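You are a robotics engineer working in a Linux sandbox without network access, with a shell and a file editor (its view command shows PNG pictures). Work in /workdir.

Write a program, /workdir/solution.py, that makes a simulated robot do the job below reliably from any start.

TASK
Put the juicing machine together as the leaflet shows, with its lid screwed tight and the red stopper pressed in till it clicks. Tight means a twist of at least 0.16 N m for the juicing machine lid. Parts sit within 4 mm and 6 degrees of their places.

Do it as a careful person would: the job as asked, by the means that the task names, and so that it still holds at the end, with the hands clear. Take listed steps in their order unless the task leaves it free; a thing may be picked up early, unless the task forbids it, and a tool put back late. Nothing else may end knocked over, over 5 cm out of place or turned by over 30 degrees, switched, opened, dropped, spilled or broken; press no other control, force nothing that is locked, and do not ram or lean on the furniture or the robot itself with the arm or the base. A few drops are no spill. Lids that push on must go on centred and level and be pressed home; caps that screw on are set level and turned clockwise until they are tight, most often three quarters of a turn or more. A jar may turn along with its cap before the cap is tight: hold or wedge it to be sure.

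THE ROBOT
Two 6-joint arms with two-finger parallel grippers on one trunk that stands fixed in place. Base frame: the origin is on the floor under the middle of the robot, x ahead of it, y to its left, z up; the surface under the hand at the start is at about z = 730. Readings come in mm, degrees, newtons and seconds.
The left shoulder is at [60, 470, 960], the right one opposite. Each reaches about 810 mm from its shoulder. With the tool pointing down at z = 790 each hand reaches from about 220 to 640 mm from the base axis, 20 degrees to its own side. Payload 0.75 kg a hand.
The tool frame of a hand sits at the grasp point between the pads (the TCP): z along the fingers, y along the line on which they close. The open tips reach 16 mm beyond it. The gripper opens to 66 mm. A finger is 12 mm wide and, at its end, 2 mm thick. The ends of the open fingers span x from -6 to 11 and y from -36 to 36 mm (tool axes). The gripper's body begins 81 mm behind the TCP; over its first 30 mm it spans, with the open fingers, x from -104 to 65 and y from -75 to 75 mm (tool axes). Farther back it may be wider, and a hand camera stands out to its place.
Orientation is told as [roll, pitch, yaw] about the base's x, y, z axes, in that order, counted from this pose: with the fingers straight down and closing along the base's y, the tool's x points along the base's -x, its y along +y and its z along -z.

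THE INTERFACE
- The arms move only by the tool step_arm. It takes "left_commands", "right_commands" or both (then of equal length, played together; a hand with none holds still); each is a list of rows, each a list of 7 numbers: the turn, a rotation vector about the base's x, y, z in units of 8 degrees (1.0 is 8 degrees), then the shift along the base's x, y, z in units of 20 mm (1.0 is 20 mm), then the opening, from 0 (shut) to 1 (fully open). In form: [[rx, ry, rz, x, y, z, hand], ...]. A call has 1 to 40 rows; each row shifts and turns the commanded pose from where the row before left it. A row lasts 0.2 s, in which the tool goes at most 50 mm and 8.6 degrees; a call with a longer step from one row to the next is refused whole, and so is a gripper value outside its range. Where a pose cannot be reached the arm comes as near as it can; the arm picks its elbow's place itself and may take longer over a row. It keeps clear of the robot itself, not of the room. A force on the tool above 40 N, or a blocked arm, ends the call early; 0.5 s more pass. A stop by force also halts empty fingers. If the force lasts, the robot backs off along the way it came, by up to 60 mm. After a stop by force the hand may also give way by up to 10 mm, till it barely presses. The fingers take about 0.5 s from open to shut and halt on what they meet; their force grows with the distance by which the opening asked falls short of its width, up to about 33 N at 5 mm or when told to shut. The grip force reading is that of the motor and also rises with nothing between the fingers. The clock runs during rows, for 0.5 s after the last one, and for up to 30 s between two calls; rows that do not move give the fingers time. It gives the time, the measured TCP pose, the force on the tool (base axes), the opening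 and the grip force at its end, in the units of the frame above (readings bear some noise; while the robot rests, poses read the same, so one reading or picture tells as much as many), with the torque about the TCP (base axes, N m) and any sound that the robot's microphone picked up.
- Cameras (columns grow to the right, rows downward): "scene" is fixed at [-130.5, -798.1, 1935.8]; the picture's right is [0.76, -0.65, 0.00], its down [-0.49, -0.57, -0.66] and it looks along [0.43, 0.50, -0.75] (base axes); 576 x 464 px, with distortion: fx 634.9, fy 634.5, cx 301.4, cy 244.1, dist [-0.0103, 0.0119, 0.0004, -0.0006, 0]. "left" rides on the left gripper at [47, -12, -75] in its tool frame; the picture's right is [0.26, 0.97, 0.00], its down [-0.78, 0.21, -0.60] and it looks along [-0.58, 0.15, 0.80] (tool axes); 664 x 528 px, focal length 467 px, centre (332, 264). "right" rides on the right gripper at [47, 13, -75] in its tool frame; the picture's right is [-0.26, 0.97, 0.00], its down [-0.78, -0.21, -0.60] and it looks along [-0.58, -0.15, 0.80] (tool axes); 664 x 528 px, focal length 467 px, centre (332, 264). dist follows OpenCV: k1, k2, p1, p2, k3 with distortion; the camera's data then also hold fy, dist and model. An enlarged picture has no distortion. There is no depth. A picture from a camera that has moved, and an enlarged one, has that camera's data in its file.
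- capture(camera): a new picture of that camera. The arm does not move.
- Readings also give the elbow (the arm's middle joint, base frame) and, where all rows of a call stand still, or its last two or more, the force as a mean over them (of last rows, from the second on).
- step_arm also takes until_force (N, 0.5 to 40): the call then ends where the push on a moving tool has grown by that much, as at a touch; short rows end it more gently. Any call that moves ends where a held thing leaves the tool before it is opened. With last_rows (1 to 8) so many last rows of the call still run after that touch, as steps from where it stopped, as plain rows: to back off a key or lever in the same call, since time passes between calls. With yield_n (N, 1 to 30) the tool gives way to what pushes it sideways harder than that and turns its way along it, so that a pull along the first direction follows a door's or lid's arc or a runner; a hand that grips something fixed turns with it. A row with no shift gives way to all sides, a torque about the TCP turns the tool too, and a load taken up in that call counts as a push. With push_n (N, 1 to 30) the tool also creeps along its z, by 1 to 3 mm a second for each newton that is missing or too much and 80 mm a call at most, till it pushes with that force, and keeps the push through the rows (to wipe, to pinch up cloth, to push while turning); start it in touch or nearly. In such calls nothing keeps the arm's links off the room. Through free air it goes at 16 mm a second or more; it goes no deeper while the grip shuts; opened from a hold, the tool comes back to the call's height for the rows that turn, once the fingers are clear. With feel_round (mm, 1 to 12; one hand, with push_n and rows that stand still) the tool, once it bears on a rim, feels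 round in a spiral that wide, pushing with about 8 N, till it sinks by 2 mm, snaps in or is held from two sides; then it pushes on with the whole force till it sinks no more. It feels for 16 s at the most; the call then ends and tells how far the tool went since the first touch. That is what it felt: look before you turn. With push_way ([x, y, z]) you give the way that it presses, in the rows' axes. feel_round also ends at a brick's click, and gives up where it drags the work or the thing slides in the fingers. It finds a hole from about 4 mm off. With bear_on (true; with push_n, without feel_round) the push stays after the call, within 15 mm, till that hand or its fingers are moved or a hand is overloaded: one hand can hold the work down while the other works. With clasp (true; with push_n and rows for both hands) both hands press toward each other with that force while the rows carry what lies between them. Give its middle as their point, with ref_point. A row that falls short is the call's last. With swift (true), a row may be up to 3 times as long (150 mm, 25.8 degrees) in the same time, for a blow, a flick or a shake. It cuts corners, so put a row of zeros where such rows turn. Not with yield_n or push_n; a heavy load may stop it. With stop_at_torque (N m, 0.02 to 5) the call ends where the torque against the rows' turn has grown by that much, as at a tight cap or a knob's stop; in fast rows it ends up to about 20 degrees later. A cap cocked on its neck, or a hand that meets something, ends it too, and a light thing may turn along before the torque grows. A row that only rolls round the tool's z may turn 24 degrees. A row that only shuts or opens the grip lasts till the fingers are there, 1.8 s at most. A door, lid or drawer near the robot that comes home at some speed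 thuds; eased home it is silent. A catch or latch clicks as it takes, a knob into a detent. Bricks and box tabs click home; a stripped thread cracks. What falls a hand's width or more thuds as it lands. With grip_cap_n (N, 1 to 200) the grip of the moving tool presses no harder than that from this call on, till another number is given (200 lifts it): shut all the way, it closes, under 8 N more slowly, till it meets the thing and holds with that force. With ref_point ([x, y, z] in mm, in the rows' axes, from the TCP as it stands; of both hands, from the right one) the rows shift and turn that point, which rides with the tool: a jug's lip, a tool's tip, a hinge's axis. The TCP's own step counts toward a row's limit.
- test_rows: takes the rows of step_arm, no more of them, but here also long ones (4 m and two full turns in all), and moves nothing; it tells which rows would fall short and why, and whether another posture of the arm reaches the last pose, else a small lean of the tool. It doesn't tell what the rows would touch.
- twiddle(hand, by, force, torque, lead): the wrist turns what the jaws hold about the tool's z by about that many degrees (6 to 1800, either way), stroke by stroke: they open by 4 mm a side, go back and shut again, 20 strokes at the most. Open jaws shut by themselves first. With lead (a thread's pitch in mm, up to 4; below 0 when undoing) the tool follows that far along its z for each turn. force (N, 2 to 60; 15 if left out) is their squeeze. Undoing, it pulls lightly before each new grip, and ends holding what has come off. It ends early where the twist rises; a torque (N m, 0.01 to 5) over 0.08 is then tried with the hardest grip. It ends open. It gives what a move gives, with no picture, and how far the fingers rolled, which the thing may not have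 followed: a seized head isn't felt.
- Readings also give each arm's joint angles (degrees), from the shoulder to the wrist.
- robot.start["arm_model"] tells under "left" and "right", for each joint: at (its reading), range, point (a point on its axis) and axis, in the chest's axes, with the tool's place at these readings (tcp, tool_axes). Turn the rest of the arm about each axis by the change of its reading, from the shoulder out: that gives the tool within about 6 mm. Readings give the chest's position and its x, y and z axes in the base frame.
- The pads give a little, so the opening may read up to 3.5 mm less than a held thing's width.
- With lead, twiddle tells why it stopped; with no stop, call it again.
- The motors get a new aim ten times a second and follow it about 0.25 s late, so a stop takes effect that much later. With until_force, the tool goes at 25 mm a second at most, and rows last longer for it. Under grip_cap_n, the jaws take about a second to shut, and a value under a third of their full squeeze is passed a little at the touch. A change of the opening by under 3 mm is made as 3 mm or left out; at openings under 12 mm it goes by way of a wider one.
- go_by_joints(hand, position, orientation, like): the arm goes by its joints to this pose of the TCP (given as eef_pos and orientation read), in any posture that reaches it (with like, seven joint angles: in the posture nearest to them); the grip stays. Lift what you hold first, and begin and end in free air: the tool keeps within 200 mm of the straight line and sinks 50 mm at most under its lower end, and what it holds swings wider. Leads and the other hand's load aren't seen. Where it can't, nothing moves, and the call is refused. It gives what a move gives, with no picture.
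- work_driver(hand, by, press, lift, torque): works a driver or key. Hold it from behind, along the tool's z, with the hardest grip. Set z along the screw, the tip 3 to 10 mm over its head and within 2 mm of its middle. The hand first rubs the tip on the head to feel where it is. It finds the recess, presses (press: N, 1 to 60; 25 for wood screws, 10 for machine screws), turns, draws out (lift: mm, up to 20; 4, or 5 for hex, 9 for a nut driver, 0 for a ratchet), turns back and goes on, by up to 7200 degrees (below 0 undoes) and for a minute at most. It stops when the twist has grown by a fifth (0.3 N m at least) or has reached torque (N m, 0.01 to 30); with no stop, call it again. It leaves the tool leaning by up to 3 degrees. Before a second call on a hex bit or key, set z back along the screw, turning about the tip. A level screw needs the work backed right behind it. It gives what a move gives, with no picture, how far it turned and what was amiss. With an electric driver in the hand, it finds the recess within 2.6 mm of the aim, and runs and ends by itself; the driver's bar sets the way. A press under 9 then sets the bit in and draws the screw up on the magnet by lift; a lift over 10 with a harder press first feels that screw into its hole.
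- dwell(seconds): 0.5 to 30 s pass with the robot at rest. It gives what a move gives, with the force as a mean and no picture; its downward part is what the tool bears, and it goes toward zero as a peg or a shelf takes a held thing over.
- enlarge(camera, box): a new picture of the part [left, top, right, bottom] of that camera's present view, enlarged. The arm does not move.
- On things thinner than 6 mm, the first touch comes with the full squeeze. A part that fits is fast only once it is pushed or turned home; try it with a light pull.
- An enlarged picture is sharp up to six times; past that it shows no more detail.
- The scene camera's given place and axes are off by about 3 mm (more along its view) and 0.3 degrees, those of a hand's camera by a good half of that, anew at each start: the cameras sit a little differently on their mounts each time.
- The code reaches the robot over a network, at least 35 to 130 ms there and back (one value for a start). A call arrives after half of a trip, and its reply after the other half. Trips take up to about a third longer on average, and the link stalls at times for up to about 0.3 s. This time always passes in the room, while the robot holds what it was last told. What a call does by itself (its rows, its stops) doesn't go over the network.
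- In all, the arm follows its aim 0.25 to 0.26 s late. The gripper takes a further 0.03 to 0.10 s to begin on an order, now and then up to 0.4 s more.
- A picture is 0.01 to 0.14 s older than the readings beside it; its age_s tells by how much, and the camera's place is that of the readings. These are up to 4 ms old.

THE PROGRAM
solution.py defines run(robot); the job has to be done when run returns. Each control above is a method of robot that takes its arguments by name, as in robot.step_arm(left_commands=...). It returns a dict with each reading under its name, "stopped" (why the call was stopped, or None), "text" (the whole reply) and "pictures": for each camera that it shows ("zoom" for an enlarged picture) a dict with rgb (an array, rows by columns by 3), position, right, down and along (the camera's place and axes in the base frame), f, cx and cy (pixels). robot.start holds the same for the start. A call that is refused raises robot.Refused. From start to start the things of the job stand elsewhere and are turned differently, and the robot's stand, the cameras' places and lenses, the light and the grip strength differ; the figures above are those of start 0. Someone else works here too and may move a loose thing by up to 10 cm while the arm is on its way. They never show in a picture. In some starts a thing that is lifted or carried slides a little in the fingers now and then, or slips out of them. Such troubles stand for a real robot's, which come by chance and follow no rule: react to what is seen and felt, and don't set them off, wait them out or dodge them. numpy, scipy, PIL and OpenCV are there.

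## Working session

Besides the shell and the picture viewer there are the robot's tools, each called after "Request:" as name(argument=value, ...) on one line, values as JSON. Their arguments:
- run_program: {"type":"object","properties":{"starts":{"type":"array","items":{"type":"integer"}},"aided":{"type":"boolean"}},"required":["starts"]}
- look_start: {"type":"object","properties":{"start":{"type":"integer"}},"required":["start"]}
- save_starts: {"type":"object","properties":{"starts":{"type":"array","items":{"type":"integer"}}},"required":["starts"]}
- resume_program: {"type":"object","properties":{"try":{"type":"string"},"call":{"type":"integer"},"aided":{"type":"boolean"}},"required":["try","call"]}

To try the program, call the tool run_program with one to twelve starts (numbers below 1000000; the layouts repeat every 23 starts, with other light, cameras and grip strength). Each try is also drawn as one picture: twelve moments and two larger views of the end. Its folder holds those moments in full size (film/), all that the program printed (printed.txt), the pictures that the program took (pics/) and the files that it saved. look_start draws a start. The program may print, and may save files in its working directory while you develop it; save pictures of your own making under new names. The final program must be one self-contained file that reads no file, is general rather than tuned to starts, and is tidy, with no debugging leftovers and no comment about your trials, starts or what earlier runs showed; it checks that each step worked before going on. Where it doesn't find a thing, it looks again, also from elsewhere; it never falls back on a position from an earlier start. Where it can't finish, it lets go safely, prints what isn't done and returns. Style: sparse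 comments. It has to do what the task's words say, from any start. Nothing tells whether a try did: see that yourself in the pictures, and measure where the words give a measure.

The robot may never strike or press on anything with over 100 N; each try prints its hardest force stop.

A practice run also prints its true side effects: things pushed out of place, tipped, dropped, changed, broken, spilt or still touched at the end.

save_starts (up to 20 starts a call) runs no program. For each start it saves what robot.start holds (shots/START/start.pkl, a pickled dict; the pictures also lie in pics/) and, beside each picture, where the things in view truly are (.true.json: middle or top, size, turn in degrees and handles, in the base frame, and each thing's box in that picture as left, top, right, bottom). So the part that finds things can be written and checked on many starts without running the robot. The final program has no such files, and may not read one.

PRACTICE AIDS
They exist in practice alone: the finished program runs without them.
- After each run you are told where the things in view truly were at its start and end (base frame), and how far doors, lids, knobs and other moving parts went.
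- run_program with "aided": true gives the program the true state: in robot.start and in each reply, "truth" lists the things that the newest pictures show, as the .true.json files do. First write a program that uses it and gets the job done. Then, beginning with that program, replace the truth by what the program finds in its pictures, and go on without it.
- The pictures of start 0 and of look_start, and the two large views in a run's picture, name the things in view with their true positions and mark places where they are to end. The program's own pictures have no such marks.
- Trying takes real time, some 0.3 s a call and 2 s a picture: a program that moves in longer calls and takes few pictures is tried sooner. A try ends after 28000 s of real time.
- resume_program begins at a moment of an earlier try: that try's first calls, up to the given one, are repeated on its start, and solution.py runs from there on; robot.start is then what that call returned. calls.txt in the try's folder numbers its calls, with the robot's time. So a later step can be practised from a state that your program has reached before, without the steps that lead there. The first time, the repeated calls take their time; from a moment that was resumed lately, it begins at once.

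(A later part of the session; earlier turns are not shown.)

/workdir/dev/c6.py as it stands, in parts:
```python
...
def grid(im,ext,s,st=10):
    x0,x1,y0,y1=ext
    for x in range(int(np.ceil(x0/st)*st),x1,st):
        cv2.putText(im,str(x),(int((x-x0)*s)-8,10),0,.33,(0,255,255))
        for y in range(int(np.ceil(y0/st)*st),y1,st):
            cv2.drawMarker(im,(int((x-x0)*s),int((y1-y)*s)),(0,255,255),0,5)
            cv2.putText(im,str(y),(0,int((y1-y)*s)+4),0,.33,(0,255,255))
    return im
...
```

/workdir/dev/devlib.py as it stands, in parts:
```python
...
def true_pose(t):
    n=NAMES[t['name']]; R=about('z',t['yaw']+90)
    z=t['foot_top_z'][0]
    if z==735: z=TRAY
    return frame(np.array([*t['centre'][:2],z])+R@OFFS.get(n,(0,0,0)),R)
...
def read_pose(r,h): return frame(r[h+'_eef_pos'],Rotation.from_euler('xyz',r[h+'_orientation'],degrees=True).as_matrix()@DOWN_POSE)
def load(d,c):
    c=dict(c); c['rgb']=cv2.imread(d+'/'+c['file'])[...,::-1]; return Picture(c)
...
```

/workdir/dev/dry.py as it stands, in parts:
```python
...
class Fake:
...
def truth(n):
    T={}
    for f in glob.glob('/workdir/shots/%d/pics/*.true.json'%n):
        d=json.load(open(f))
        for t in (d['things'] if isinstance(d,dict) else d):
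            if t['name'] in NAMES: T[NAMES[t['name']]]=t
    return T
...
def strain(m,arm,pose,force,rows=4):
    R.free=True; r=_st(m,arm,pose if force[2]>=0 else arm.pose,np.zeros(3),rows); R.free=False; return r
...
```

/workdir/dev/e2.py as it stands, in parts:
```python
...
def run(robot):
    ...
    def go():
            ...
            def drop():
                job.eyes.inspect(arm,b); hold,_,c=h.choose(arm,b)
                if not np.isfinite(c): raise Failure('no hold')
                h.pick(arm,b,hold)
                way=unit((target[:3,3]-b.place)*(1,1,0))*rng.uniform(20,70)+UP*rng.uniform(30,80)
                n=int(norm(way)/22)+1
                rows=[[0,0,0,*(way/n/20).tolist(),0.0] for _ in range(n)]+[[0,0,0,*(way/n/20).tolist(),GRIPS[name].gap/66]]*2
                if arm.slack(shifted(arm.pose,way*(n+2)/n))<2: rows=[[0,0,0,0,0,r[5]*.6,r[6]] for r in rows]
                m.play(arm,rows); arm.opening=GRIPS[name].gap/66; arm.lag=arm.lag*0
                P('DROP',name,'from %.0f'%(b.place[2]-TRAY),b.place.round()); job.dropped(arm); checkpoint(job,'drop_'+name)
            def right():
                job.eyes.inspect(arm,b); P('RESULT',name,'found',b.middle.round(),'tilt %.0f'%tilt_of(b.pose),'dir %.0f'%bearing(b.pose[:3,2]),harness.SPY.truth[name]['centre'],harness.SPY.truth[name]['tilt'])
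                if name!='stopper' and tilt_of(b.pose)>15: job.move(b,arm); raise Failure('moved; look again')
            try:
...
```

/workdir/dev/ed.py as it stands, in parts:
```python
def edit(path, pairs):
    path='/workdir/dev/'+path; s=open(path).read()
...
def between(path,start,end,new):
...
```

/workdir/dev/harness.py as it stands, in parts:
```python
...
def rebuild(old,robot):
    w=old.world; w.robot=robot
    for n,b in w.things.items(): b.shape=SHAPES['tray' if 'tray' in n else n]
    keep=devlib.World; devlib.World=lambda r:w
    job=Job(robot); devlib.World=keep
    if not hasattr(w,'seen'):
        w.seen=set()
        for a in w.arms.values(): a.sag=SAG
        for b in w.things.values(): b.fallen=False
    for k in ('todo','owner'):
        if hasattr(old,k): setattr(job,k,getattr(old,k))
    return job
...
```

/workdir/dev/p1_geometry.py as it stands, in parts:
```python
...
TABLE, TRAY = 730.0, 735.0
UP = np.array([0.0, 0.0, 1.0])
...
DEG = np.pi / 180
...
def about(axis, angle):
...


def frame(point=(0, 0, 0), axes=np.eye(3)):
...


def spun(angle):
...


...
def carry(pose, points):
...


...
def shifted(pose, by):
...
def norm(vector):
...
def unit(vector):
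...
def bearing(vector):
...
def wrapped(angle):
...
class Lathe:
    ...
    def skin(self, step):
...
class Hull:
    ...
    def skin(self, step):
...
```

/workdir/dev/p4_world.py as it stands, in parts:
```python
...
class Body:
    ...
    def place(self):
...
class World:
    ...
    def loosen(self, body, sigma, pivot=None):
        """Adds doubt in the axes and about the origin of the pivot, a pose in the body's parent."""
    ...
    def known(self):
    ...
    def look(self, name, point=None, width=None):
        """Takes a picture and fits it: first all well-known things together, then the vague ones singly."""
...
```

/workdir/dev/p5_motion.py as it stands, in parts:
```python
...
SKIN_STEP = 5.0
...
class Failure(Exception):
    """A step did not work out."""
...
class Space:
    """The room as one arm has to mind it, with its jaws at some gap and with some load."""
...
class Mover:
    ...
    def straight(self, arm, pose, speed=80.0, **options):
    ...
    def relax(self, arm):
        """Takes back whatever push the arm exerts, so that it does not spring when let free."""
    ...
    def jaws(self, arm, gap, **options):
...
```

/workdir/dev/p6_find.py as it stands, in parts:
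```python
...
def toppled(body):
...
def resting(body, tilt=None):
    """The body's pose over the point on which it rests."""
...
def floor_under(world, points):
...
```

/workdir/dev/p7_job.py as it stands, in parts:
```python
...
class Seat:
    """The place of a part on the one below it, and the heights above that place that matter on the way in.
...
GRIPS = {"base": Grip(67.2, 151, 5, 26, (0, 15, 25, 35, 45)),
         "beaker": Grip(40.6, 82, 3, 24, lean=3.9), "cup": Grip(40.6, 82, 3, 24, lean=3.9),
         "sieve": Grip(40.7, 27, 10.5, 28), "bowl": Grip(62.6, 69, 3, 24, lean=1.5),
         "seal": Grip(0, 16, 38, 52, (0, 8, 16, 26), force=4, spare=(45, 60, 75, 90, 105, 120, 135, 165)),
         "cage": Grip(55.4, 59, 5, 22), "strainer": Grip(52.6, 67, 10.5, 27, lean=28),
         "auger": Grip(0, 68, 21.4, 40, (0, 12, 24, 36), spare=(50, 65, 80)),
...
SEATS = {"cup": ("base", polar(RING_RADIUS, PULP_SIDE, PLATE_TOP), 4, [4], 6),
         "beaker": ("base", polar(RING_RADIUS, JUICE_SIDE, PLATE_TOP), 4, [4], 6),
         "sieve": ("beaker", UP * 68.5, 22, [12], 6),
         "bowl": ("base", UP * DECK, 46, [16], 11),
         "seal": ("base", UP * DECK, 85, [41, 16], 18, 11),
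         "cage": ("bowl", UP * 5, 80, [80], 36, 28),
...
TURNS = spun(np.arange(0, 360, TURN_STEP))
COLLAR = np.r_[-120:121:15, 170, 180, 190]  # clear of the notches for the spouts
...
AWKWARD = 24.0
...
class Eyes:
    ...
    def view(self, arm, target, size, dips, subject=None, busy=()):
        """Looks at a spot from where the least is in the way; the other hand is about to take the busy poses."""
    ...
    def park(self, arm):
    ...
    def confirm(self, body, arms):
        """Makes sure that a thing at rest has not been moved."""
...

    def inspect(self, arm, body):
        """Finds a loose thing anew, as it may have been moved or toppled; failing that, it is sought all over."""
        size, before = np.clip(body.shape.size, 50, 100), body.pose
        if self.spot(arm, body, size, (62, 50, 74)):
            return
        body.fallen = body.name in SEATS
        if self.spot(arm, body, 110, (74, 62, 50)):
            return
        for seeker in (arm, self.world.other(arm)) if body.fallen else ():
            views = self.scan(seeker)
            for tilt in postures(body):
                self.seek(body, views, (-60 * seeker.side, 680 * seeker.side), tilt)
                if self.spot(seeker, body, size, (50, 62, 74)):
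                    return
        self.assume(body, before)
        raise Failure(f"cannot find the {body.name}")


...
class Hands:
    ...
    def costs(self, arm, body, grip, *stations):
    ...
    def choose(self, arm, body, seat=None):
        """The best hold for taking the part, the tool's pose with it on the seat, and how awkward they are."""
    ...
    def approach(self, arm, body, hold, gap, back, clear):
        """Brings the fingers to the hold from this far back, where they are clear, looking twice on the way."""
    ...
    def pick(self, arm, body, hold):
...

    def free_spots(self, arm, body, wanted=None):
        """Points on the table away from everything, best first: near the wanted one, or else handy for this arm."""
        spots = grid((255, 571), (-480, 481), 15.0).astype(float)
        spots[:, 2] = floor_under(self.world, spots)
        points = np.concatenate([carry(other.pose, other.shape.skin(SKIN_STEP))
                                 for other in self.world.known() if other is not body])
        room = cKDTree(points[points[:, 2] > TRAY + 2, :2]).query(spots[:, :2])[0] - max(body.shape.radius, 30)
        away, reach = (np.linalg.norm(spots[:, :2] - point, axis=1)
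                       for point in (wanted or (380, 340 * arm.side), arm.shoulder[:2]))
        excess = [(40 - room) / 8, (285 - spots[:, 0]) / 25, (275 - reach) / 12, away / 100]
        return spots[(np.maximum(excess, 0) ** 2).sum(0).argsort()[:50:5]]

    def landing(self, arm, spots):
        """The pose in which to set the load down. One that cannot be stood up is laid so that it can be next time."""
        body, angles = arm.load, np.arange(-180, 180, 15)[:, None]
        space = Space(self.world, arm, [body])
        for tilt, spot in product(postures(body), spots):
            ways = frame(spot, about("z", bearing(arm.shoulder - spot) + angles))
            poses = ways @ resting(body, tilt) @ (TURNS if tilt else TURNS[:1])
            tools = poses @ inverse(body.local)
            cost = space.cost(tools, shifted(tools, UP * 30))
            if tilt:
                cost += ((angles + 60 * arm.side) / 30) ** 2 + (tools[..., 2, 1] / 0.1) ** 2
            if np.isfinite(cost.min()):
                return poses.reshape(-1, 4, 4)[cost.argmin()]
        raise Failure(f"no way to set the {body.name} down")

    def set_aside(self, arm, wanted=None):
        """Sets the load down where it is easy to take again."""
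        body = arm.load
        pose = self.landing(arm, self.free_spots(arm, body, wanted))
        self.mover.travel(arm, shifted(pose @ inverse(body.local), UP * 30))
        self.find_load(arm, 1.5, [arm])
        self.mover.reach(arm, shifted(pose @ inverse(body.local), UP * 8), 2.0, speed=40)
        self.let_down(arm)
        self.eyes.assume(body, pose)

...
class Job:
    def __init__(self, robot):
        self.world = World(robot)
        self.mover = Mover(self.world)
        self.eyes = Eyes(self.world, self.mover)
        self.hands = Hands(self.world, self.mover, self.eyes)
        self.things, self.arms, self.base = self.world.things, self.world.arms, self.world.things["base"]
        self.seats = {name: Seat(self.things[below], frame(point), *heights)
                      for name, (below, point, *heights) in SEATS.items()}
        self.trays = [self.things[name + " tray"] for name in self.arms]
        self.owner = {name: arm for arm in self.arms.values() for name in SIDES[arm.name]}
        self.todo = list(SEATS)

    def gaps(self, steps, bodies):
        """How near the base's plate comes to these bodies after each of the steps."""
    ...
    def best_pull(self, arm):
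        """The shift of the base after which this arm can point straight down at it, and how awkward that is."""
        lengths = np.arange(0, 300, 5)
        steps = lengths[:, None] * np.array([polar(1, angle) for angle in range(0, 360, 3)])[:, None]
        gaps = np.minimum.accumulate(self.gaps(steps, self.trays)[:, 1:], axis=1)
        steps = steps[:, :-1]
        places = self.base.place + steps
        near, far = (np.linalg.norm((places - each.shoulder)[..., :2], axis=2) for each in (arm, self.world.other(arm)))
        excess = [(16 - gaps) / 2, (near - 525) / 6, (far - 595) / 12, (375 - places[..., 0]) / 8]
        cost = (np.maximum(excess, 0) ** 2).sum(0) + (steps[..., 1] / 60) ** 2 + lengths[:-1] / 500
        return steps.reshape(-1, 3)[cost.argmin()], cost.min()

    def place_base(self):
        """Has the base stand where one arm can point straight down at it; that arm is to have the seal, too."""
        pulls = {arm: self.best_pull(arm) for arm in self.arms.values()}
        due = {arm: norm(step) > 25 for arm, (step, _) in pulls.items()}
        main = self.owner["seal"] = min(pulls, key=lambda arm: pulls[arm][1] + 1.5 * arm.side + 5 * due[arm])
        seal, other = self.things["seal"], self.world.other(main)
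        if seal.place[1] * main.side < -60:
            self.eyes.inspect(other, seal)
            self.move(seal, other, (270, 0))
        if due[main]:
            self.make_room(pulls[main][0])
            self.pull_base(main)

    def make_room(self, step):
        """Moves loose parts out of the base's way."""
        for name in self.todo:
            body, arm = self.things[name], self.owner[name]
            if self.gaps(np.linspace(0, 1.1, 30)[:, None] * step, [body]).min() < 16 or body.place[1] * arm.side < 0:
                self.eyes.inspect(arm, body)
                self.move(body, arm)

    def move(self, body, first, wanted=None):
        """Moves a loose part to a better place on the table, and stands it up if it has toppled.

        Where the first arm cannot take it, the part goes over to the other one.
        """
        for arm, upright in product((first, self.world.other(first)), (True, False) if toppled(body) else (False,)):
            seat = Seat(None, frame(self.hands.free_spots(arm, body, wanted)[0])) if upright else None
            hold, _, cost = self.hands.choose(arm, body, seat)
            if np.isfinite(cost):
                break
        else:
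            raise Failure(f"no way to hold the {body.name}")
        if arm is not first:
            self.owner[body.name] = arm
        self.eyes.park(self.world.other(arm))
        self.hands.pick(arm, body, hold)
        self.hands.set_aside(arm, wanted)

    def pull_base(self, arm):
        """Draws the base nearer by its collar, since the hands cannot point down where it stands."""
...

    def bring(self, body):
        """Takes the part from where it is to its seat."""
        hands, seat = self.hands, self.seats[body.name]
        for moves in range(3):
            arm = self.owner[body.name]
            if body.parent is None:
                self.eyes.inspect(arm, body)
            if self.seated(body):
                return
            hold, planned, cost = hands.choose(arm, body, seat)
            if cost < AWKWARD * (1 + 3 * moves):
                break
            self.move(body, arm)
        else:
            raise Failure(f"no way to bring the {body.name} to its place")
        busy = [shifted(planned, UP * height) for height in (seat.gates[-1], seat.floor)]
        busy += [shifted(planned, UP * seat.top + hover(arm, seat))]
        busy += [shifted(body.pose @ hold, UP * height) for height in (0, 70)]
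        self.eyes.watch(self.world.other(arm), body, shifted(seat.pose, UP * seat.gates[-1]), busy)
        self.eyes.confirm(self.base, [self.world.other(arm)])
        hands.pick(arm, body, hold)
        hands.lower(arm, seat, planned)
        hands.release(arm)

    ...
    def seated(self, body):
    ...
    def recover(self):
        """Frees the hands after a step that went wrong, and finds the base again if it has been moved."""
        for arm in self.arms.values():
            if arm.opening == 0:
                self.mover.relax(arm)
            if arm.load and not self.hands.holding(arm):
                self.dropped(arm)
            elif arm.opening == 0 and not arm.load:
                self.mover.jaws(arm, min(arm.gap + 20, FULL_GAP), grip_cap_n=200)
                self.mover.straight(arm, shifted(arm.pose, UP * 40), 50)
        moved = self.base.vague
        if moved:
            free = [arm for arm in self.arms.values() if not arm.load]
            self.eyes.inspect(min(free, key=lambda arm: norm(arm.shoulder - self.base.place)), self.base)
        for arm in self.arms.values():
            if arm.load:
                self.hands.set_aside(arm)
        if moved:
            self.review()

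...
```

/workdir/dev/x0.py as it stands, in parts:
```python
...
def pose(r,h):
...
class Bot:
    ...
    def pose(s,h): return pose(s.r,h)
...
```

```bash
cd /workdir; md5sum solution.py; grep -n "SAY\|INSTALL\|MOVE\|choose seal\|  pull \|PULL\|EXC" runs/059_start133/log.txt | sed -n '36,110p' | sed 's/\[array.*//' | cut -c1-170; cat dev/dry.py
```

```text
89fcd10474971906b3b7790e567d6a23  solution.py
212: 246 #190   pull [ 3. -4.  0.] 0.6 base [369.   49.3 730.7] -3.2 true [368.  49.] -3.0 
268: 298 #239 INSTALL beaker
269: 298 #239   pull [ 3. -4.  0.] 0.7 base [367.8  49.9 730.6] -2.8 true [368.  49.] -3.0 
270: 298 #239   pull [  5. -95.   0.] 3.4 base [367.8  49.9 730.6] -2.8 true [368.  49.] -3.0 
275: 306 #242  MOVE seal right
276: 306 #242  choose seal cost 0.4 z at pick [-0.12 -0.07 -0.99]
355: 388 #312 INSTALL sieve
356: 388 #312   pull [ 3. -4.  0.] 0.7 base [368.1  49.9 730.6] -3.2 true [368.  49.] -3.0 
357: 388 #312   pull [  5. -95.   0.] 3.4 base [368.1  49.9 730.6] -3.2 true [368.  49.] -3.0 
362: 396 #315  MOVE seal right
363: 396 #315  choose seal cost 0.2 z at pick [ 0. -0. -1.]
446: 467 #384 INSTALL bowl
447: 467 #384   pull [ 3. -4.  0.] 0.6 base [368.7  49.8 730.6] -3.4 true [368.  49.] -3.0 
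448: 467 #384   pull [  5. -95.   0.] 3.4 base [368.7  49.8 730.6] -3.4 true [368.  49.] -3.0 
453: 473 #387  MOVE seal right
454: 473 #387  choose seal cost 0.2 z at pick [-0. -0. -1.]
535: 551 #460 INSTALL seal
540: 557 #463  choose seal cost inf z at pick [ 0.   -0.26  0.97] put [-0.02 -0.26  0.97] [368.  52. 867.]
541: 557 #463  MOVE seal left
542: 557 #463  choose seal cost inf z at pick [ 0.   -0.26  0.97]
543: 557 #463  choose seal cost 0.3 z at pick [-0.  0. -1.]
573: 596 #491  choose seal cost inf z at pick [ 0.   -0.26  0.97] put [-0.02 -0.26  0.97] [368.  52. 867.]
574: 596 #491  MOVE seal right
575: 596 #491  choose seal cost 0.4 z at pick [-0.1  -0.1  -0.99]
605: 624 #517  choose seal cost inf z at pick [ 0.   -0.26  0.97] put [-0.02 -0.26  0.97] [368.  52. 867.]
606: 624 #517  MOVE seal right
607: 624 #517  choose seal cost 0.4 z at pick [-0.13  0.04 -0.99]
633: 649 #541 SAY setback: no way to bring the seal to its place bring:645 < install:715 < next_part:777 < attempt:766
634: 649 #541 INSTALL seal
639: 653 #544  choose seal cost inf z at pick [ 0.   -0.26  0.97] put [-0.02 -0.26  0.97] [369.  52. 867.]
640: 653 #544  MOVE seal right
641: 653 #544  choose seal cost 0.4 z at pick [-0.12  0.07 -0.99]
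673: 684 #572  choose seal cost inf z at pick [ 0.   -0.26  0.97] put [-0.02 -0.26  0.97] [368.  52. 867.]
674: 684 #572  MOVE seal right
675: 684 #572  choose seal cost 0.4 z at pick [-0.   -0.14 -0.99]
705: 718 #598  choose seal cost inf z at pick [ 0.   -0.26  0.97] put [-0.02 -0.26  0.97] [369.  52. 867.]
706: 718 #598  MOVE seal right
707: 718 #598  choose seal cost 0.4 z at pick [-0.14 -0.   -0.99]
734: 744 #622 SAY setback: no way to bring the seal to its place bring:645 < install:715 < next_part:777 < attempt:766
735: 744 #622 INSTALL seal
740: 748 #625  choose seal cost inf z at pick [ 0.   -0.26  0.97] put [-0.02 -0.26  0.97] [369.  52. 867.]
741: 748 #625  MOVE seal right
742: 748 #625  choose seal cost 0.4 z at pick [-0.12  0.07 -0.99]
774: 780 #654  choose seal cost inf z at pick [ 0.   -0.26  0.97] put [-0.02 -0.26  0.97] [369.  52. 867.]
775: 780 #654  MOVE seal right
776: 780 #654  choose seal cost 0.4 z at pick [-0.   -0.14 -0.99]
807: 814 #682  choose seal cost inf z at pick [ 0.   -0.26  0.97] put [-0.02 -0.26  0.97] [369.  52. 867.]
808: 814 #682  MOVE seal right
809: 814 #682  choose seal cost 0.4 z at pick [-0.04 -0.13 -0.99]
836: 843 #706 SAY setback: no way to bring the seal to its place bring:645 < install:715 < next_part:777 < attempt:766
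837: 843 #706 INSTALL seal
842: 846 #709  choose seal cost inf z at pick [-0.25 -0.05  0.97] put [-0.02 -0.26  0.97] [369.  52. 867.]
843: 846 #709  MOVE seal right
844: 846 #709  choose seal cost 0.4 z at pick [-0.08 -0.12 -0.99]
875: 875 #737  choose seal cost inf z at pick [ 0.   -0.26  0.97] put [-0.02 -0.26  0.97] [369.  52. 867.]
876: 875 #737  MOVE seal right
877: 875 #737  choose seal cost 0.4 z at pick [-0.04 -0.13 -0.99]
908: 912 #764  choose seal cost inf z at pick [-0.16  0.21  0.97] put [-0.02 -0.26  0.97] [369.  52. 867.]
909: 912 #764  MOVE seal right
910: 912 #764  choose seal cost 0.2 z at pick [ 0.  0. -1.]
937: 940 #788 SAY setback: no way to bring the seal to its place bring:645 < install:715 < next_part:777 < attempt:766
938: 940 #788 INSTALL seal
943: 946 #791  choose seal cost inf z at pick [-0.11  0.23  0.97] put [-0.02 -0.26  0.97] [369.  52. 867.]
944: 946 #791  MOVE seal right
945: 946 #791  choose seal cost 0.4 z at pick [-0.11 -0.09 -0.99]
975: 975 #817  choose seal cost inf z at pick [ 0.   -0.26  0.97] put [-0.02 -0.26  0.97] [369.  52. 867.]
976: 975 #817  MOVE seal right
977: 975 #817  choose seal cost 0.4 z at pick [-0.04 -0.13 -0.99]
1008:1014 #846  choose seal cost inf z at pick [ 0.   -0.26  0.97] put [-0.02 -0.26  0.97] [369.  52. 867.]
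1009:1014 #846  MOVE seal right
1010:1014 #846  choose seal cost 0.4 z at pick [-0.12  0.07 -0.99]
1037:1038 #870 SAY setback: no way to bring the seal to its place bring:645 < install:715 < next_part:777 < attempt:766
1038:1038 #870 INSTALL seal
1043:1043 #873  choose seal cost inf z at pick [ 0.   -0.26  0.97] put [-0.02 -0.26  0.97] [369.  52. 867.]
1044:1043 #873  MOVE seal right
"""kinematic dry run with true poses: python3 dev/dry.py starts..."""
import sys; sys.path.insert(0,'/workdir/dev')
import devlib,json,traceback
from devlib import *
VERB='-v' in sys.argv
class Fake:
    class Refused(Exception): pass
    def __init__(s,start):
        s.start=start; s.pose={h:read_pose(start,h) for h in('left','right')}; s.gap={'left':66,'right':66}; s.t=0; s.free=False; s.width=0; s.turned=0; s.read=dict(s.pose)
    def step_arm(s,**k):
        h='left' if 'left_commands' in k else 'right'; rows=np.array(k[h+'_commands']); r={'stopped':None,'text':''}
        assert len(rows)<=40
        for row in rows:
            if norm(row[3:6])*20>50 or norm(row[:3])*8>8.6: raise s.Refused('long row %s'%row)
            s.pose[h]=twisted(s.pose[h],np.r_[row[3:6]*20,row[:3]*8*DEG])
            arm=JOB.arms[h]; q=arm.joints(s.pose[h]); band=np.array([0.1,0.3+0.001*norm(arm.chain(q)[4][:2,3]-arm.shoulder[:2]),0.25,0.18,0.2,0.1])*(not s.free)
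            s.read[h]=arm.chain(np.clip(arm.joints(s.read[h]),q-band,q+band))[5]
        s.t+=0.2*len(rows)+.6; s.gap[h]=max(rows[-1,6]*66,s.width if rows[-1,6]==0 else 0)
        for a in s.pose:
            r[a+'_eef_pos']=s.read[a][:3,3]; r[a+'_orientation']=Rotation.from_matrix(s.read[a][:3,:3]@DOWN_POSE).as_euler('xyz',degrees=True)
            r[a+'_finger_gap']=s.gap[a]; r[a+'_force']=[0,0,0]; r[a+'_ft_torque']=[0,0,0]
        return r
def truth(n):
    T={}
    for f in glob.glob('/workdir/shots/%d/pics/*.true.json'%n):
        d=json.load(open(f))
        for t in (d['things'] if isinstance(d,dict) else d):
            if t['name'] in NAMES: T[NAMES[t['name']]]=t
    return T
import devlib
World.look=lambda w,name,*a:(w.seen.update(w.known()),[setattr(b,'vague',False) for b in w.known()],{b:1.0 for b in w.known()})[2]
World.clicked=lambda w:JOB.todo[0]=='stopper'
def survey(e):
    w=e.world
    for arm in w.arms.values(): e.mover.travel(arm, viewpoint(arm, np.array([520, 0, 745]), -45 * arm.side, 42, 520))
    for n,b in w.things.items():
        k={'left tray':'trayL','right tray':'trayR'}.get(n,n)
        if k not in T: OUT.append('no '+n) if 'tray' not in n else 0; p=frame((500,330*(1 if k in('trayL',)+SIDES['left'] else -1)+(0 if 'tray' in n else 300),TABLE))
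        else: p=true_pose(T[k])
        if n=='stopper' and k in T: p=frame(p[:3,3],about('z',T[k]['yaw']+180))@resting(b)
        b.local=p
    for arm in w.arms.values():
        for x, y, heading, dip in ((520, 230, -45, 65), (520, 330, 0, 72), (300, 300, -25, 82)):
            e.mover.travel(arm, viewpoint(arm, np.array([x, y * arm.side, 745]), heading * arm.side, dip, 410))
Eyes.survey=survey
Eyes.inspect=lambda e,arm,body:e.view(arm,carry(body.pose,body.shape.middle),max(body.shape.size,50),(62,50,74),body)
_st=Mover.strain
def strain(m,arm,pose,force,rows=4):
    R.free=True; r=_st(m,arm,pose if force[2]>=0 else arm.pose,np.zeros(3),rows); R.free=False; return r
Mover.strain=strain
_pick=Hands.pick
def pick(h,arm,body,hold): R.width=GRIPS[body.name].width; _pick(h,arm,body,hold)
Hands.pick=pick
def sink(h,arm,seat,planned,floor,aside=0,swivel=0): h.mover.straight(arm,h.goal(arm,seat,planned,max(floor,0))); return planned
Hands.sink=sink
def locate(j,body,drop):
    j.world.put(body,shifted(j.seats[body.name].pose,-UP*5*(body.name=='lid' and R.turned>0)),np.zeros(6),j.base)
Job.locate=locate
_roll=Mover.roll
def roll(m,arm,step,count,*a,**k):
    if a: count=max(min(count,int((270-R.turned)/step)),1); R.turned+=step*count
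    r=_roll(m,arm,step,count,*a,**k)
    if R.turned>=265 and a: r['stopped']='torque'; r[arm.name+'_ft_torque']=[0,0,1]
    return r
Mover.roll=roll
_ch=Hands.choose
def choose(h,arm,body,seat=None):
    r=_ch(h,arm,body,seat)
    if (r[2]>16 and seat) or VERB: OUT.append('%s %s%s %.0f'%(arm.name[0],body.name,'' if seat else '(aside)',r[2])+(' @%d,%d'%tuple(body.place[:2]) if r[2]>16 else ''))
    return r
Hands.choose=choose
_mv=Job.move
_pb=Job.pull_base
def pull_base(j,arm):
    p=j.base.place.copy(); _ap=j.hands.approach
    def ap(arm,body,hold,*a): OUT.append('pull %s a%.0f s%.0f dir %.0f'%(arm.name[0],bearing(hold[:3,3]),tilt_of(hold@frame(axes=DOWN_POSE)),bearing(j.best_pull(arm)[0]))); _ap(arm,body,hold,*a)
    j.hands.approach=ap; _pb(j,arm); del j.hands.approach
Job.pull_base=pull_base
def move(j,body,arm,*a): p=body.place; _mv(j,body,arm,*a); OUT.append('move %s %d,%d>%d,%d'%(body.name,*p[:2],*body.place[:2]))
Job.move=move
def say(*a):
    e=sys.exc_info()[1]; tb=traceback.extract_tb(e.__traceback__) if e else []
    m='[%s: %s @%s]'%(JOB.todo[0] if JOB.todo else '',' '.join(map(str,a)),'<'.join(t.name for t in tb[::-1][1:4]))
    if m not in OUT: OUT.append(m)
devlib.print=say
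devlib.ATTEMPTS=2
for n in [int(a) for a in sys.argv[1:] if a!='-v']:
    OUT=[]; T=truth(n); R=Fake(pickle.load(open('/workdir/shots/%d/start.pkl'%n,'rb'))); JOB=Job(R); t0=time.process_time()
    try: JOB.assemble()
    except Failure as e: OUT.append('FAILED')
    print(n,'base',JOB.base.place[:2].round(),'t %.0f cpu %.0f'%(R.t,time.process_time()-t0),'; '.join(OUT),flush=True)
```

```bash
cd /workdir; awk 'NR>=140{printf "%s:%s%s ",$1,$2,substr($4,1,1)}' runs/058_start133/calls.txt | fold -w 200
```

```text
140:166.0s 141:166.9s 142:168.1s 143:168.1c 144:168.3c 145:168.5e 146:169.7s 147:171.6s 148:171.7c 149:171.9c 150:172.0e 151:173.6s 152:177.9s 153:178.0c 154:183.0s 155:185.2s 156:185.2c 157:185.4e 15
8:188.2s 159:188.2c 160:189.8s 161:192.0s 162:192.0c 163:192.2e 164:193.4s 165:195.1s 166:195.2c 167:195.3e 168:196.5s 169:198.6s 170:200.6s 171:200.6c 172:200.8e 173:202.1s 174:205.9s 175:205.9c 176:
206.1e 177:207.9s 178:208.8s 179:209.8s 180:210.7s 181:211.7s 182:212.8s 183:214.0s 184:215.9s 185:217.6s 186:220.8s 187:220.8c 188:222.3s 189:225.1s 190:225.2c 191:225.3e 192:226.6s 193:228.3s 194:22
8.4c 195:228.5e 196:229.8s 197:231.7s 198:233.4s 199:233.5c 200:233.7e 201:235.0s 202:240.0s 203:240.1c 204:240.2e 205:242.0s 206:243.0s 207:243.9s 208:245.1s 209:246.0s 210:247.2s 211:248.3s 212:250.
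3s 213:251.9s 214:254.7s 215:254.8c 216:256.4s 217:259.0s 218:259.0c 219:259.2e 220:260.4s 221:262.1s 222:262.2c 223:262.3e 224:263.5s 225:266.0s 226:268.0s 227:268.0c 228:268.2e 229:269.5s 230:274.3s
 231:274.4c 232:274.6e 233:276.4s 234:277.4s 235:278.3s 236:279.3s 237:280.4s 238:281.6s 239:283.5s 240:285.1s 241:287.9s 242:288.0c 243:289.6s 244:291.7s 245:291.8c 246:292.0e 247:293.0s 248:294.8s 2
49:294.8c 250:294.9e 251:296.2s 252:298.1s 253:300.6s 254:300.6c 255:300.8e 256:302.1s 257:304.6s 258:304.6c 259:304.8e 260:306.6s 261:307.6s 262:308.5s 263:309.5s 264:310.4s 265:311.4s 266:312.5s 267
:313.7s 268:315.6s 269:317.3s 270:319.5s 271:319.5c 272:321.1s 273:324.0s 274:324.1c 275:324.3e 276:325.4s 277:327.2s 278:327.2c 279:327.4e 280:328.6s 281:331.3s 282:333.2s 283:333.3c 284:333.4e 285:3
34.7s 286:337.0s 287:337.0c 288:337.2e 289:339.0s 290:339.9s 291:340.9s 292:341.8s 293:342.8s 294:343.7s 295:344.9s 296:346.0s 297:348.0s 298:348.9s 299:351.9s 
```

```bash
cd /workdir; cat > /tmp/q1.py <<'E'
import sys; sys.path.insert(0,'/workdir/dev')
from devlib import *
c=pickle.load(open('/workdir/runs/059_start133/calls.pkl','rb'))
for rng,h in ((range(62,90),'right'),(range(180,191),'left')):
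  for i in rng:
    k,a,r=c[i]
    if k=='step_arm':
        p=read_pose(r,h); print(i+1,p[:3,3].round(),'y-axis bearing %.1f dip %.1f'%(bearing(p[:3,1]),np.degrees(np.arcsin(p[2,1]))),'z',p[:3,2],r[h+'_force'],r[h+'_ft_torque'],r[h+'_finger_gap'])
E
python3 /tmp/q1.py
cat > /tmp/q2.py <<'E'
import sys; sys.argv=sys.argv[:1]
exec(open('/workdir/dev/dry.py').read())
for n in range(23):
    OUT=[]; T=truth(n); R=Fake(pickle.load(open('/workdir/shots/%d/start.pkl'%n,'rb'))); JOB=Job(R); w=JOB.world
    for name,b in w.things.items():
        k={'left tray':'trayL','right tray':'trayR'}.get(name,name)
        b.local=true_pose(T[k]) if k in T else frame((500,330*(1 if k=='trayL' else -1),TABLE))
    print(n,JOB.base.place[:2].round(),'%.0f'%bearing(JOB.base.pose[:3,0]),*['%s %s %.1f'%(a.name[0],JOB.best_pull(a)[0][:2].round(),JOB.best_pull(a)[1]) for a in w.arms.values()],'seal',w.things['seal'].place[:2].round())
E
python3 /tmp/q2.py
```

```text
63 [510.  54. 896.] y-axis bearing -13.1 dip -7.9 z [ 0.07  0.72 -0.69] [-1.6, -3.5, 2.7] [0.02, -0.17, -0.17] 7.0
64 [494.  46. 896.] y-axis bearing -14.6 dip -7.2 z [ 0.1   0.72 -0.69] [20.9, 14.4, -7.3] [-0.03, 0.08, 0.3] 7.0
67 [466.  40. 897.] y-axis bearing -13.9 dip -7.3 z [ 0.08  0.71 -0.7 ] [15.0, 2.5, -5.1] [0.0, -0.1, 0.07] 7.0
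70 [441.  32. 897.] y-axis bearing -13.9 dip -7.0 z [ 0.09  0.71 -0.69] [14.8, 10.1, -7.7] [-0.07, 0.09, 0.29] 7.0
73 [417.  22. 898.] y-axis bearing -13.3 dip -6.5 z [ 0.09  0.71 -0.7 ] [11.4, 4.4, -8.0] [0.04, -0.02, 0.13] 7.4
76 [395.  12. 898.] y-axis bearing -11.2 dip -6.3 z [ 0.06  0.72 -0.69] [11.2, 8.5, -10.1] [0.01, -0.02, 0.13] 7.4
79 [374.   0. 900.] y-axis bearing -6.7 dip -5.7 z [ 0.02  0.72 -0.69] [9.2, 7.1, -8.2] [0.01, -0.1, 0.02] 7.4
82 [354. -12. 902.] y-axis bearing -2.9 dip -5.5 z [-0.03  0.73 -0.69] [9.9, 9.3, -9.0] [0.04, -0.16, 0.05] 7.0
85 [322. -18. 907.] y-axis bearing 2.9 dip -5.5 z [-0.1   0.73 -0.68] [-1.6, -0.6, -0.2] [0.05, 0.0, -0.03] 0.0
88 [300. -25. 906.] y-axis bearing 6.0 dip -6.3 z [-0.15  0.74 -0.66] [2.9, 3.5, -2.7] [-0.04, -0.07, -0.05] 0.0
181 [345.  42. 892.] y-axis bearing 147.0 dip -2.9 z [ 0.04 -0.03 -1.  ] [2.3, -1.9, 6.1] [-0.01, 0.1, 0.13] 7.0
182 [333.  58. 892.] y-axis bearing 141.6 dip -2.5 z [ 0.03 -0.03 -1.  ] [7.3, -11.7, -9.3] [-0.05, -0.11, -0.04] 7.2
185 [320.  79. 893.] y-axis bearing 134.8 dip -1.5 z [ 0.02 -0.01 -1.  ] [2.7, -11.1, -8.0] [-0.23, -0.17, -0.17] 7.0
188 [341. 103. 893.] y-axis bearing 127.3 dip -1.0 z [ 0.04  0.01 -1.  ] [-2.1, -3.3, -9.4] [-0.23, 0.12, -0.48] 7.9
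191 [341. 103. 893.] y-axis bearing 125.9 dip -1.0 z [ 0.04  0.01 -1.  ] [3.8, -2.7, -4.5] [-0.3, -0.19, -0.21] 7.7
0 [521.  -1.] 6 l [-155.   41.] 2.1 r [-158.  -25.] 7.1 seal [ 484. -332.]
1 [612.  56.] 6 l [-240.  -13.] 1.3 r [-269.  -57.] 37.8 seal [ 267. -129.]
2 [590.  97.] -2 l [-220.  -47.] 65.4 r [-218. -142.] 70.6 seal [ 297. -203.]
3 [566. -61.] 2 l [-219.   71.] 21.7 r [-195.   10.] 1.5 seal [ 252. -454.]
4 [537.  50.] 5 l [-165.   -9.] 32.0 r [-165.  -95.] 23.8 seal [260. -98.]
5 [540.  58.] 0 l [-170.   -9.] 1.3 r [-198.  -53.] 44.1 seal [ 544. -287.]
6 [558. -63.] 2 l [-205.   79.] 19.9 r [-189.   20.] 1.2 seal [ 228. -327.]
7 [544.  46.] 2 l [-175.    0.] 1.2 r [-201.  -43.] 42.1 seal [ 448. -180.]
8 [523. -54.] 3 l [-186.   40.] 59.1 r [-150.    8.] 1.1 seal [ 379. -268.]
9 [497. -38.] 2 l [-126.   82.] 14.1 r [-130.    0.] 25.1 seal [ 271. -305.]
10 [511. -45.] 7 l [-171.   36.] 49.6 r [-140.    0.] 0.9 seal [ 286. -245.]
11 [546.  33.] 0 l [-180.    0.] 3.6 r [-174.  -77.] 65.9 seal [ 420. -155.]
12 [560.  52.] 2 l [-190.  -10.] 1.2 r [-209.  -68.] 21.8 seal [ 271. -120.]
13 [546. -56.] 3 l [-203.   54.] 35.4 r [-175.    9.] 1.1 seal [ 253. -307.]
14 [559.   1.] -4 l [-205.   11.] 17.5 r [-198.  -31.] 9.3 seal [ 266. -210.]
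15 [572. -46.] 6 l [-232.   37.] 46.9 r [-200.    0.] 1.0 seal [ 542. -370.]
16 [535.  93.] -4 l [-164.  -44.] 65.6 r [-167. -135.] 70.1 seal [ 324. -214.]
17 [531. -62.] -3 l [-159.  103.] 67.5 r [-159.   17.] 1.0 seal [ 370. -255.]
18 [571.  57.] 1 l [-200.  -10.] 64.9 r [-200. -102.] 63.8 seal [ 290. -153.]
19 [488.  10.] 0 l [-122.   26.] 2.7 r [-121.  -47.] 2.9 seal [ 264. -311.]
20 [487.  -8.] 1 l [-133.   21.] 17.3 r [-114.  -37.] 1.3 seal [ 264. -459.]
21 [530.  -2.] -3 l [-174.   18.] 13.8 r [-161.  -34.] 4.9 seal [ 484. -305.]
22 [594. -44.] 3 l [-224.   86.] 66.3 r [-225.    0.] 64.9 seal [ 426. -293.]
```

```bash
cd /workdir/dev; grep -n "self.main\|def inspect\|def free_spots\|wanted" p7_job.py | cut -c1-140; python3 - <<'E'
from ed import *
edit('p7_job.py',[
('''    def inspect(self, arm, body):
        """Finds a loose thing anew, as it may have been moved or toppled; failing that, it is sought all over."""
''','''    def inspect(self, body):
        """Finds a loose thing anew, as it may have been moved or toppled; failing that, it is sought all over."""
        arm = min(self.world.arms.values(), key=lambda arm: (arm.load is not None, norm(arm.shoulder - body.place)))
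'''),
('''    def set_aside(self, arm, wanted=None):
        """Sets the load down where it is easy to take again."""
        body = arm.load
        pose = self.landing(arm, self.free_spots(arm, body, wanted))
''','''    def set_aside(self, arm, taker):
        """Sets the load down where the taker, this arm or the other one, can easily take it."""
        body = arm.load
        pose = self.landing(arm, self.free_spots(arm, body, taker))
'''),
('''        self.todo = list(SEATS)
''','''        self.todo, self.main = list(SEATS), None

    @property
    def heading(self):
        return bearing(self.base.pose[:3, 0])
'''),
("(steps[..., 1] / 60) ** 2","(steps[..., 1] / 50) ** 2"),
('''                self.eyes.inspect(arm, body)
            if self.seated(body):''','''                self.eyes.inspect(body)
            if self.seated(body):'''),
('''            self.move(body, arm)
        else:
            raise Failure(f"no way to bring''','''            self.move(body)
        else:
            raise Failure(f"no way to bring'''),
('''            free = [arm for arm in self.arms.values() if not arm.load]
            self.eyes.inspect(min(free, key=lambda arm: norm(arm.shoulder - self.base.place)), self.base)
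''','''            self.eyes.inspect(self.base)
'''),
("                self.hands.set_aside(arm)\n","                self.hands.set_aside(arm, arm)\n"),
])
between('p7_job.py','    def free_spots(','    def landing(','''    def free_spots(self, arm, body, taker):
        """Points on the table away from everything, best first, that are handy for this arm and for the taker."""
        spots, grip = grid((255, 571), (-480, 481), 15.0).astype(float), GRIPS[body.name]
        spots[:, 2] = floor_under(self.world, spots)
        points = np.concatenate([carry(other.pose, other.shape.skin(SKIN_STEP))
                                 for other in self.world.known() if other is not body])
        room = cKDTree(points[points[:, 2] > TRAY + 2, :2]).query(spots[:, :2])[0] - max(body.shape.radius, 30)
        home, reach, across = (np.linalg.norm(spots[:, :2] - point, axis=1)
                               for point in ((380, 340 * arm.side), arm.shoulder[:2], taker.shoulder[:2]))
        away = home / 100 if taker is arm else (np.maximum(reach, across) - 490) / 40
        excess = [(40 - room) / 8, (285 - spots[:, 0]) / 25, (275 - reach) / 12, away]
        spots = spots[(np.maximum(excess, 0) ** 2).sum(0).argsort()[:50:5]]
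        if taker is arm:
            return spots
        poses = frame(spots)[:, None, None] @ resting(body) @ TURNS[:, None] @ grip.poses
        return spots[np.isinf(self.costs(taker, body, grip, poses)).all((1, 2)).argsort(kind="stable")]

''')
between('p7_job.py','    def place_base(','    def bring(','''    def place_base(self):
        """Has the base stand square where one arm can point straight down at it; that arm is to have the seal."""
        if not self.main:
            pulls = {arm: self.best_pull(arm)[1] + 1.5 * arm.side for arm in self.arms.values()}
            self.main = self.owner["seal"] = min(pulls, key=pulls.get)
        for _ in range(4):
            step = self.best_pull(self.main)[0]
            if norm(step) < 25 and abs(self.heading) < 15:
                break
            self.make_room(step)
            self.pull_base(self.main)

    def make_room(self, step):
        """Moves loose parts out of the base's way, and each to the side of its arm."""
        way = np.linspace(0, 1.1, 30)[:, None] * step
        for name, _ in product(self.todo, range(2)):
            body = self.things[name]
            if not body.parent and (self.gaps(way, [body]).min() < 16 or body.place[1] * self.owner[name].side < 0):
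                self.eyes.inspect(body)
                self.move(body)

    def way_to_move(self, arm, body):
        """How awkward it is for this arm to move the part, and the hold; best is one that stands it up."""
        if toppled(body):
            hold, _, cost = self.hands.choose(arm, body, Seat(None, frame(self.hands.free_spots(arm, body, arm)[0])))
            if np.isfinite(cost):
                return cost, hold
        hold, _, cost = self.hands.choose(arm, body)
        return cost + 100 * toppled(body), hold

    def move(self, body):
        """Moves a loose part to a better place on the table.

        A part that is too far for its arm goes over to the other one; the seal is handed to the main arm.
        """
        ways = {arm: self.way_to_move(arm, body) for arm in self.arms.values()}
        arm = min(ways, key=lambda arm: ways[arm][0] + AWKWARD / 2 * (arm is not self.owner[body.name]))
        cost, hold = ways[arm]
        if not np.isfinite(cost):
            raise Failure(f"no way to hold the {body.name}")
        if body.name != "seal":
            self.owner[body.name] = arm
        self.eyes.park(self.world.other(arm))
        self.hands.pick(arm, body, hold)
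        self.hands.set_aside(arm, arm if toppled(body) else self.owner[body.name])

    def take_collar(self, arm):
        """Grips the base where a pull leaves it square, with the other hand watching. Returns the hold."""
        base, grip, other = self.base, GRIPS["base"], self.world.other(arm)
        holds, step = spun(COLLAR)[:, None] @ grip.poses, self.best_pull(arm)[0]
        space = Space(self.world, arm, [base, other], grip.gap)
        ends = [pose @ holds for pose in (base.pose, shifted(base.pose, step))]
        cost = 2 * grip.cost + sum(space.cost(poses, shifted(poses, UP * 40)) for poses in ends)
        # Unless it is held on the side to which it goes, the base swings round.
        swing = norm(step) * wrapped(bearing(step) - self.heading - COLLAR) / 200
        cost += ((self.heading + swing[:, None]) / 7.5) ** 2
        if not np.isfinite(cost.min()):
            raise Failure("no way to hold the base")
        best = np.unravel_index(cost.argmin(), cost.shape)
        self.eyes.view(other, np.array([(base.place[0] + 330) / 2, base.place[1], TABLE + 100]), 90, (32, 45), base,
                       [poses[best] for poses in ends])
        self.eyes.confirm(base, [other])
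        self.hands.approach(arm, base, holds[best], grip.gap, UP, 26)
        self.mover.jaws(arm, 0)
        return holds[best]

    def pull_base(self, arm):
        """Draws the base nearer by its collar, till it is there, swings round or slips out of the fingers."""
        world, mover, base, other = self.world, self.mover, self.base, self.world.other(arm)
        hold = self.take_collar(arm)
        height, askew, drag, stalls = arm.place[2], max(abs(self.heading) + 4, 12), 10.0, 0
        for _ in range(30):
            step = self.best_pull(arm)[0]
            if norm(step) < 6 and abs(self.heading) < 12 or abs(self.heading) > askew or arm.gap < 2:
                break
            step = unit(step) * min(norm(step), 22)
            # The waist is weak, so a base that sticks is rocked along the arm's own line.
            step = step + (stalls > 0) * (-1) ** stalls * 14 * unit((arm.shoulder - arm.place) * (1, 1, 0))
            steer, before = about("z", np.clip(-self.heading, -4, 4)), arm.place
            point = base.place + step + steer @ (before - base.place)
            aim = frame(np.r_[point[:2], height], steer @ (base.pose @ hold)[:3, :3])
            mover.strain(arm, aim, drag * unit(step) + 8 * UP)
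            moved = (arm.place - before) * (1, 1, 0)
            stalls = stalls + 1 if moved @ step < 0.25 * norm(step) ** 2 else 0
            drag = np.clip(norm(arm.force[:2]), 8, 25)
            base.local = shifted(base.pose, moved)
            world.loosen(base, np.r_[3, 3, 0, 0, 0, 2 * DEG])
            world.look("scene", base.place + UP * 60, 400)
            world.look(other.name)
        mover.relax(arm)
        mover.jaws(arm, GRIPS["base"].gap)
        mover.straight(arm, shifted(arm.pose, UP * 50))
        world.loosen(base, np.r_[2, 2, 0, 0, 0, 1 * DEG])
        world.seen.discard(base)
        self.eyes.confirm(base, [other])

''')
E
sed -i "s/for k in ('todo','owner'):/for k in ('todo','owner','main'):/" harness.py
sed -i 's/^Eyes.inspect=lambda e,arm,body:e.view(arm,/Eyes.inspect=lambda e,body:e.view(min(e.world.arms.values(),key=lambda a:norm(a.shoulder-body.place)),/; s/^def move(j,body,arm,\*a): p=body.place; _mv(j,body,arm,\*a);/def move(j,body): p=body.place; _mv(j,body);/' dry.py
sed -i 's/job.eyes.inspect(arm,b)/job.eyes.inspect(b)/; s/job.move(b,arm)/job.move(b)/' e2.py e3.py
grep -n "inspect(" p7_job.py e2.py | cut -c1-150; sed -n '/^def survey/,/^Eyes.survey/p' dry.py | head -8; ls ../shots/18/pics; python3 - <<'E'
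import json,glob
for f in glob.glob('/workdir/shots/18/pics/*.true.json'):
    d=json.load(open(f)); print(f,[t['name'] for t in (d['things'] if isinstance(d,dict) else d) if 'tray' in t['name']])
E
```

```text
211:    def inspect(self, arm, body):
389:    def free_spots(self, arm, body, wanted=None):
390:        """Points on the table away from everything, best first: near the wanted one, or else handy for this arm."""
397:                       for point in (wanted or (380, 340 * arm.side), arm.shoulder[:2]))
416:    def set_aside(self, arm, wanted=None):
419:        pose = self.landing(arm, self.free_spots(arm, body, wanted))
570:    def move(self, body, first, wanted=None):
576:            seat = Seat(None, frame(self.hands.free_spots(arm, body, wanted)[0])) if upright else None
586:        self.hands.set_aside(arm, wanted)
p7_job.py:211:    def inspect(self, body):
p7_job.py:577:                self.eyes.inspect(body)
p7_job.py:661:                self.eyes.inspect(body)
p7_job.py:770:            self.eyes.inspect(self.base)
e2.py:14:                job.eyes.inspect(b); hold,_,c=h.choose(arm,b)
e2.py:24:                job.eyes.inspect(b); P('RESULT',name,'found',b.middle.round(),'tilt %.0f'%tilt_of(b.pose),'dir %.0f'%bearing(b.pose[:3,2]),ha
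def survey(e):
    w=e.world
    for arm in w.arms.values(): e.mover.travel(arm, viewpoint(arm, np.array([520, 0, 745]), -45 * arm.side, 42, 520))
    for n,b in w.things.items():
        k={'left tray':'trayL','right tray':'trayR'}.get(n,n)
        if k not in T: OUT.append('no '+n) if 'tray' not in n else 0; p=frame((500,330*(1 if k in('trayL',)+SIDES['left'] else -1)+(0 if 'tray' in n else 300),TABLE))
        else: p=true_pose(T[k])
        if n=='stopper' and k in T: p=frame(p[:3,3],about('z',T[k]['yaw']+180))@resting(b)
000_left.json
000_left.png
000_left.true.json
000_right.json
000_right.png
000_right.true.json
000_scene.json
000_scene.png
000_scene.true.json
/workdir/shots/18/pics/000_scene.true.json ['juicing machine fittings tray']
/workdir/shots/18/pics/000_right.true.json ['juicing machine fittings tray']
/workdir/shots/18/pics/000_left.true.json ['juicing machine fittings tray']
```

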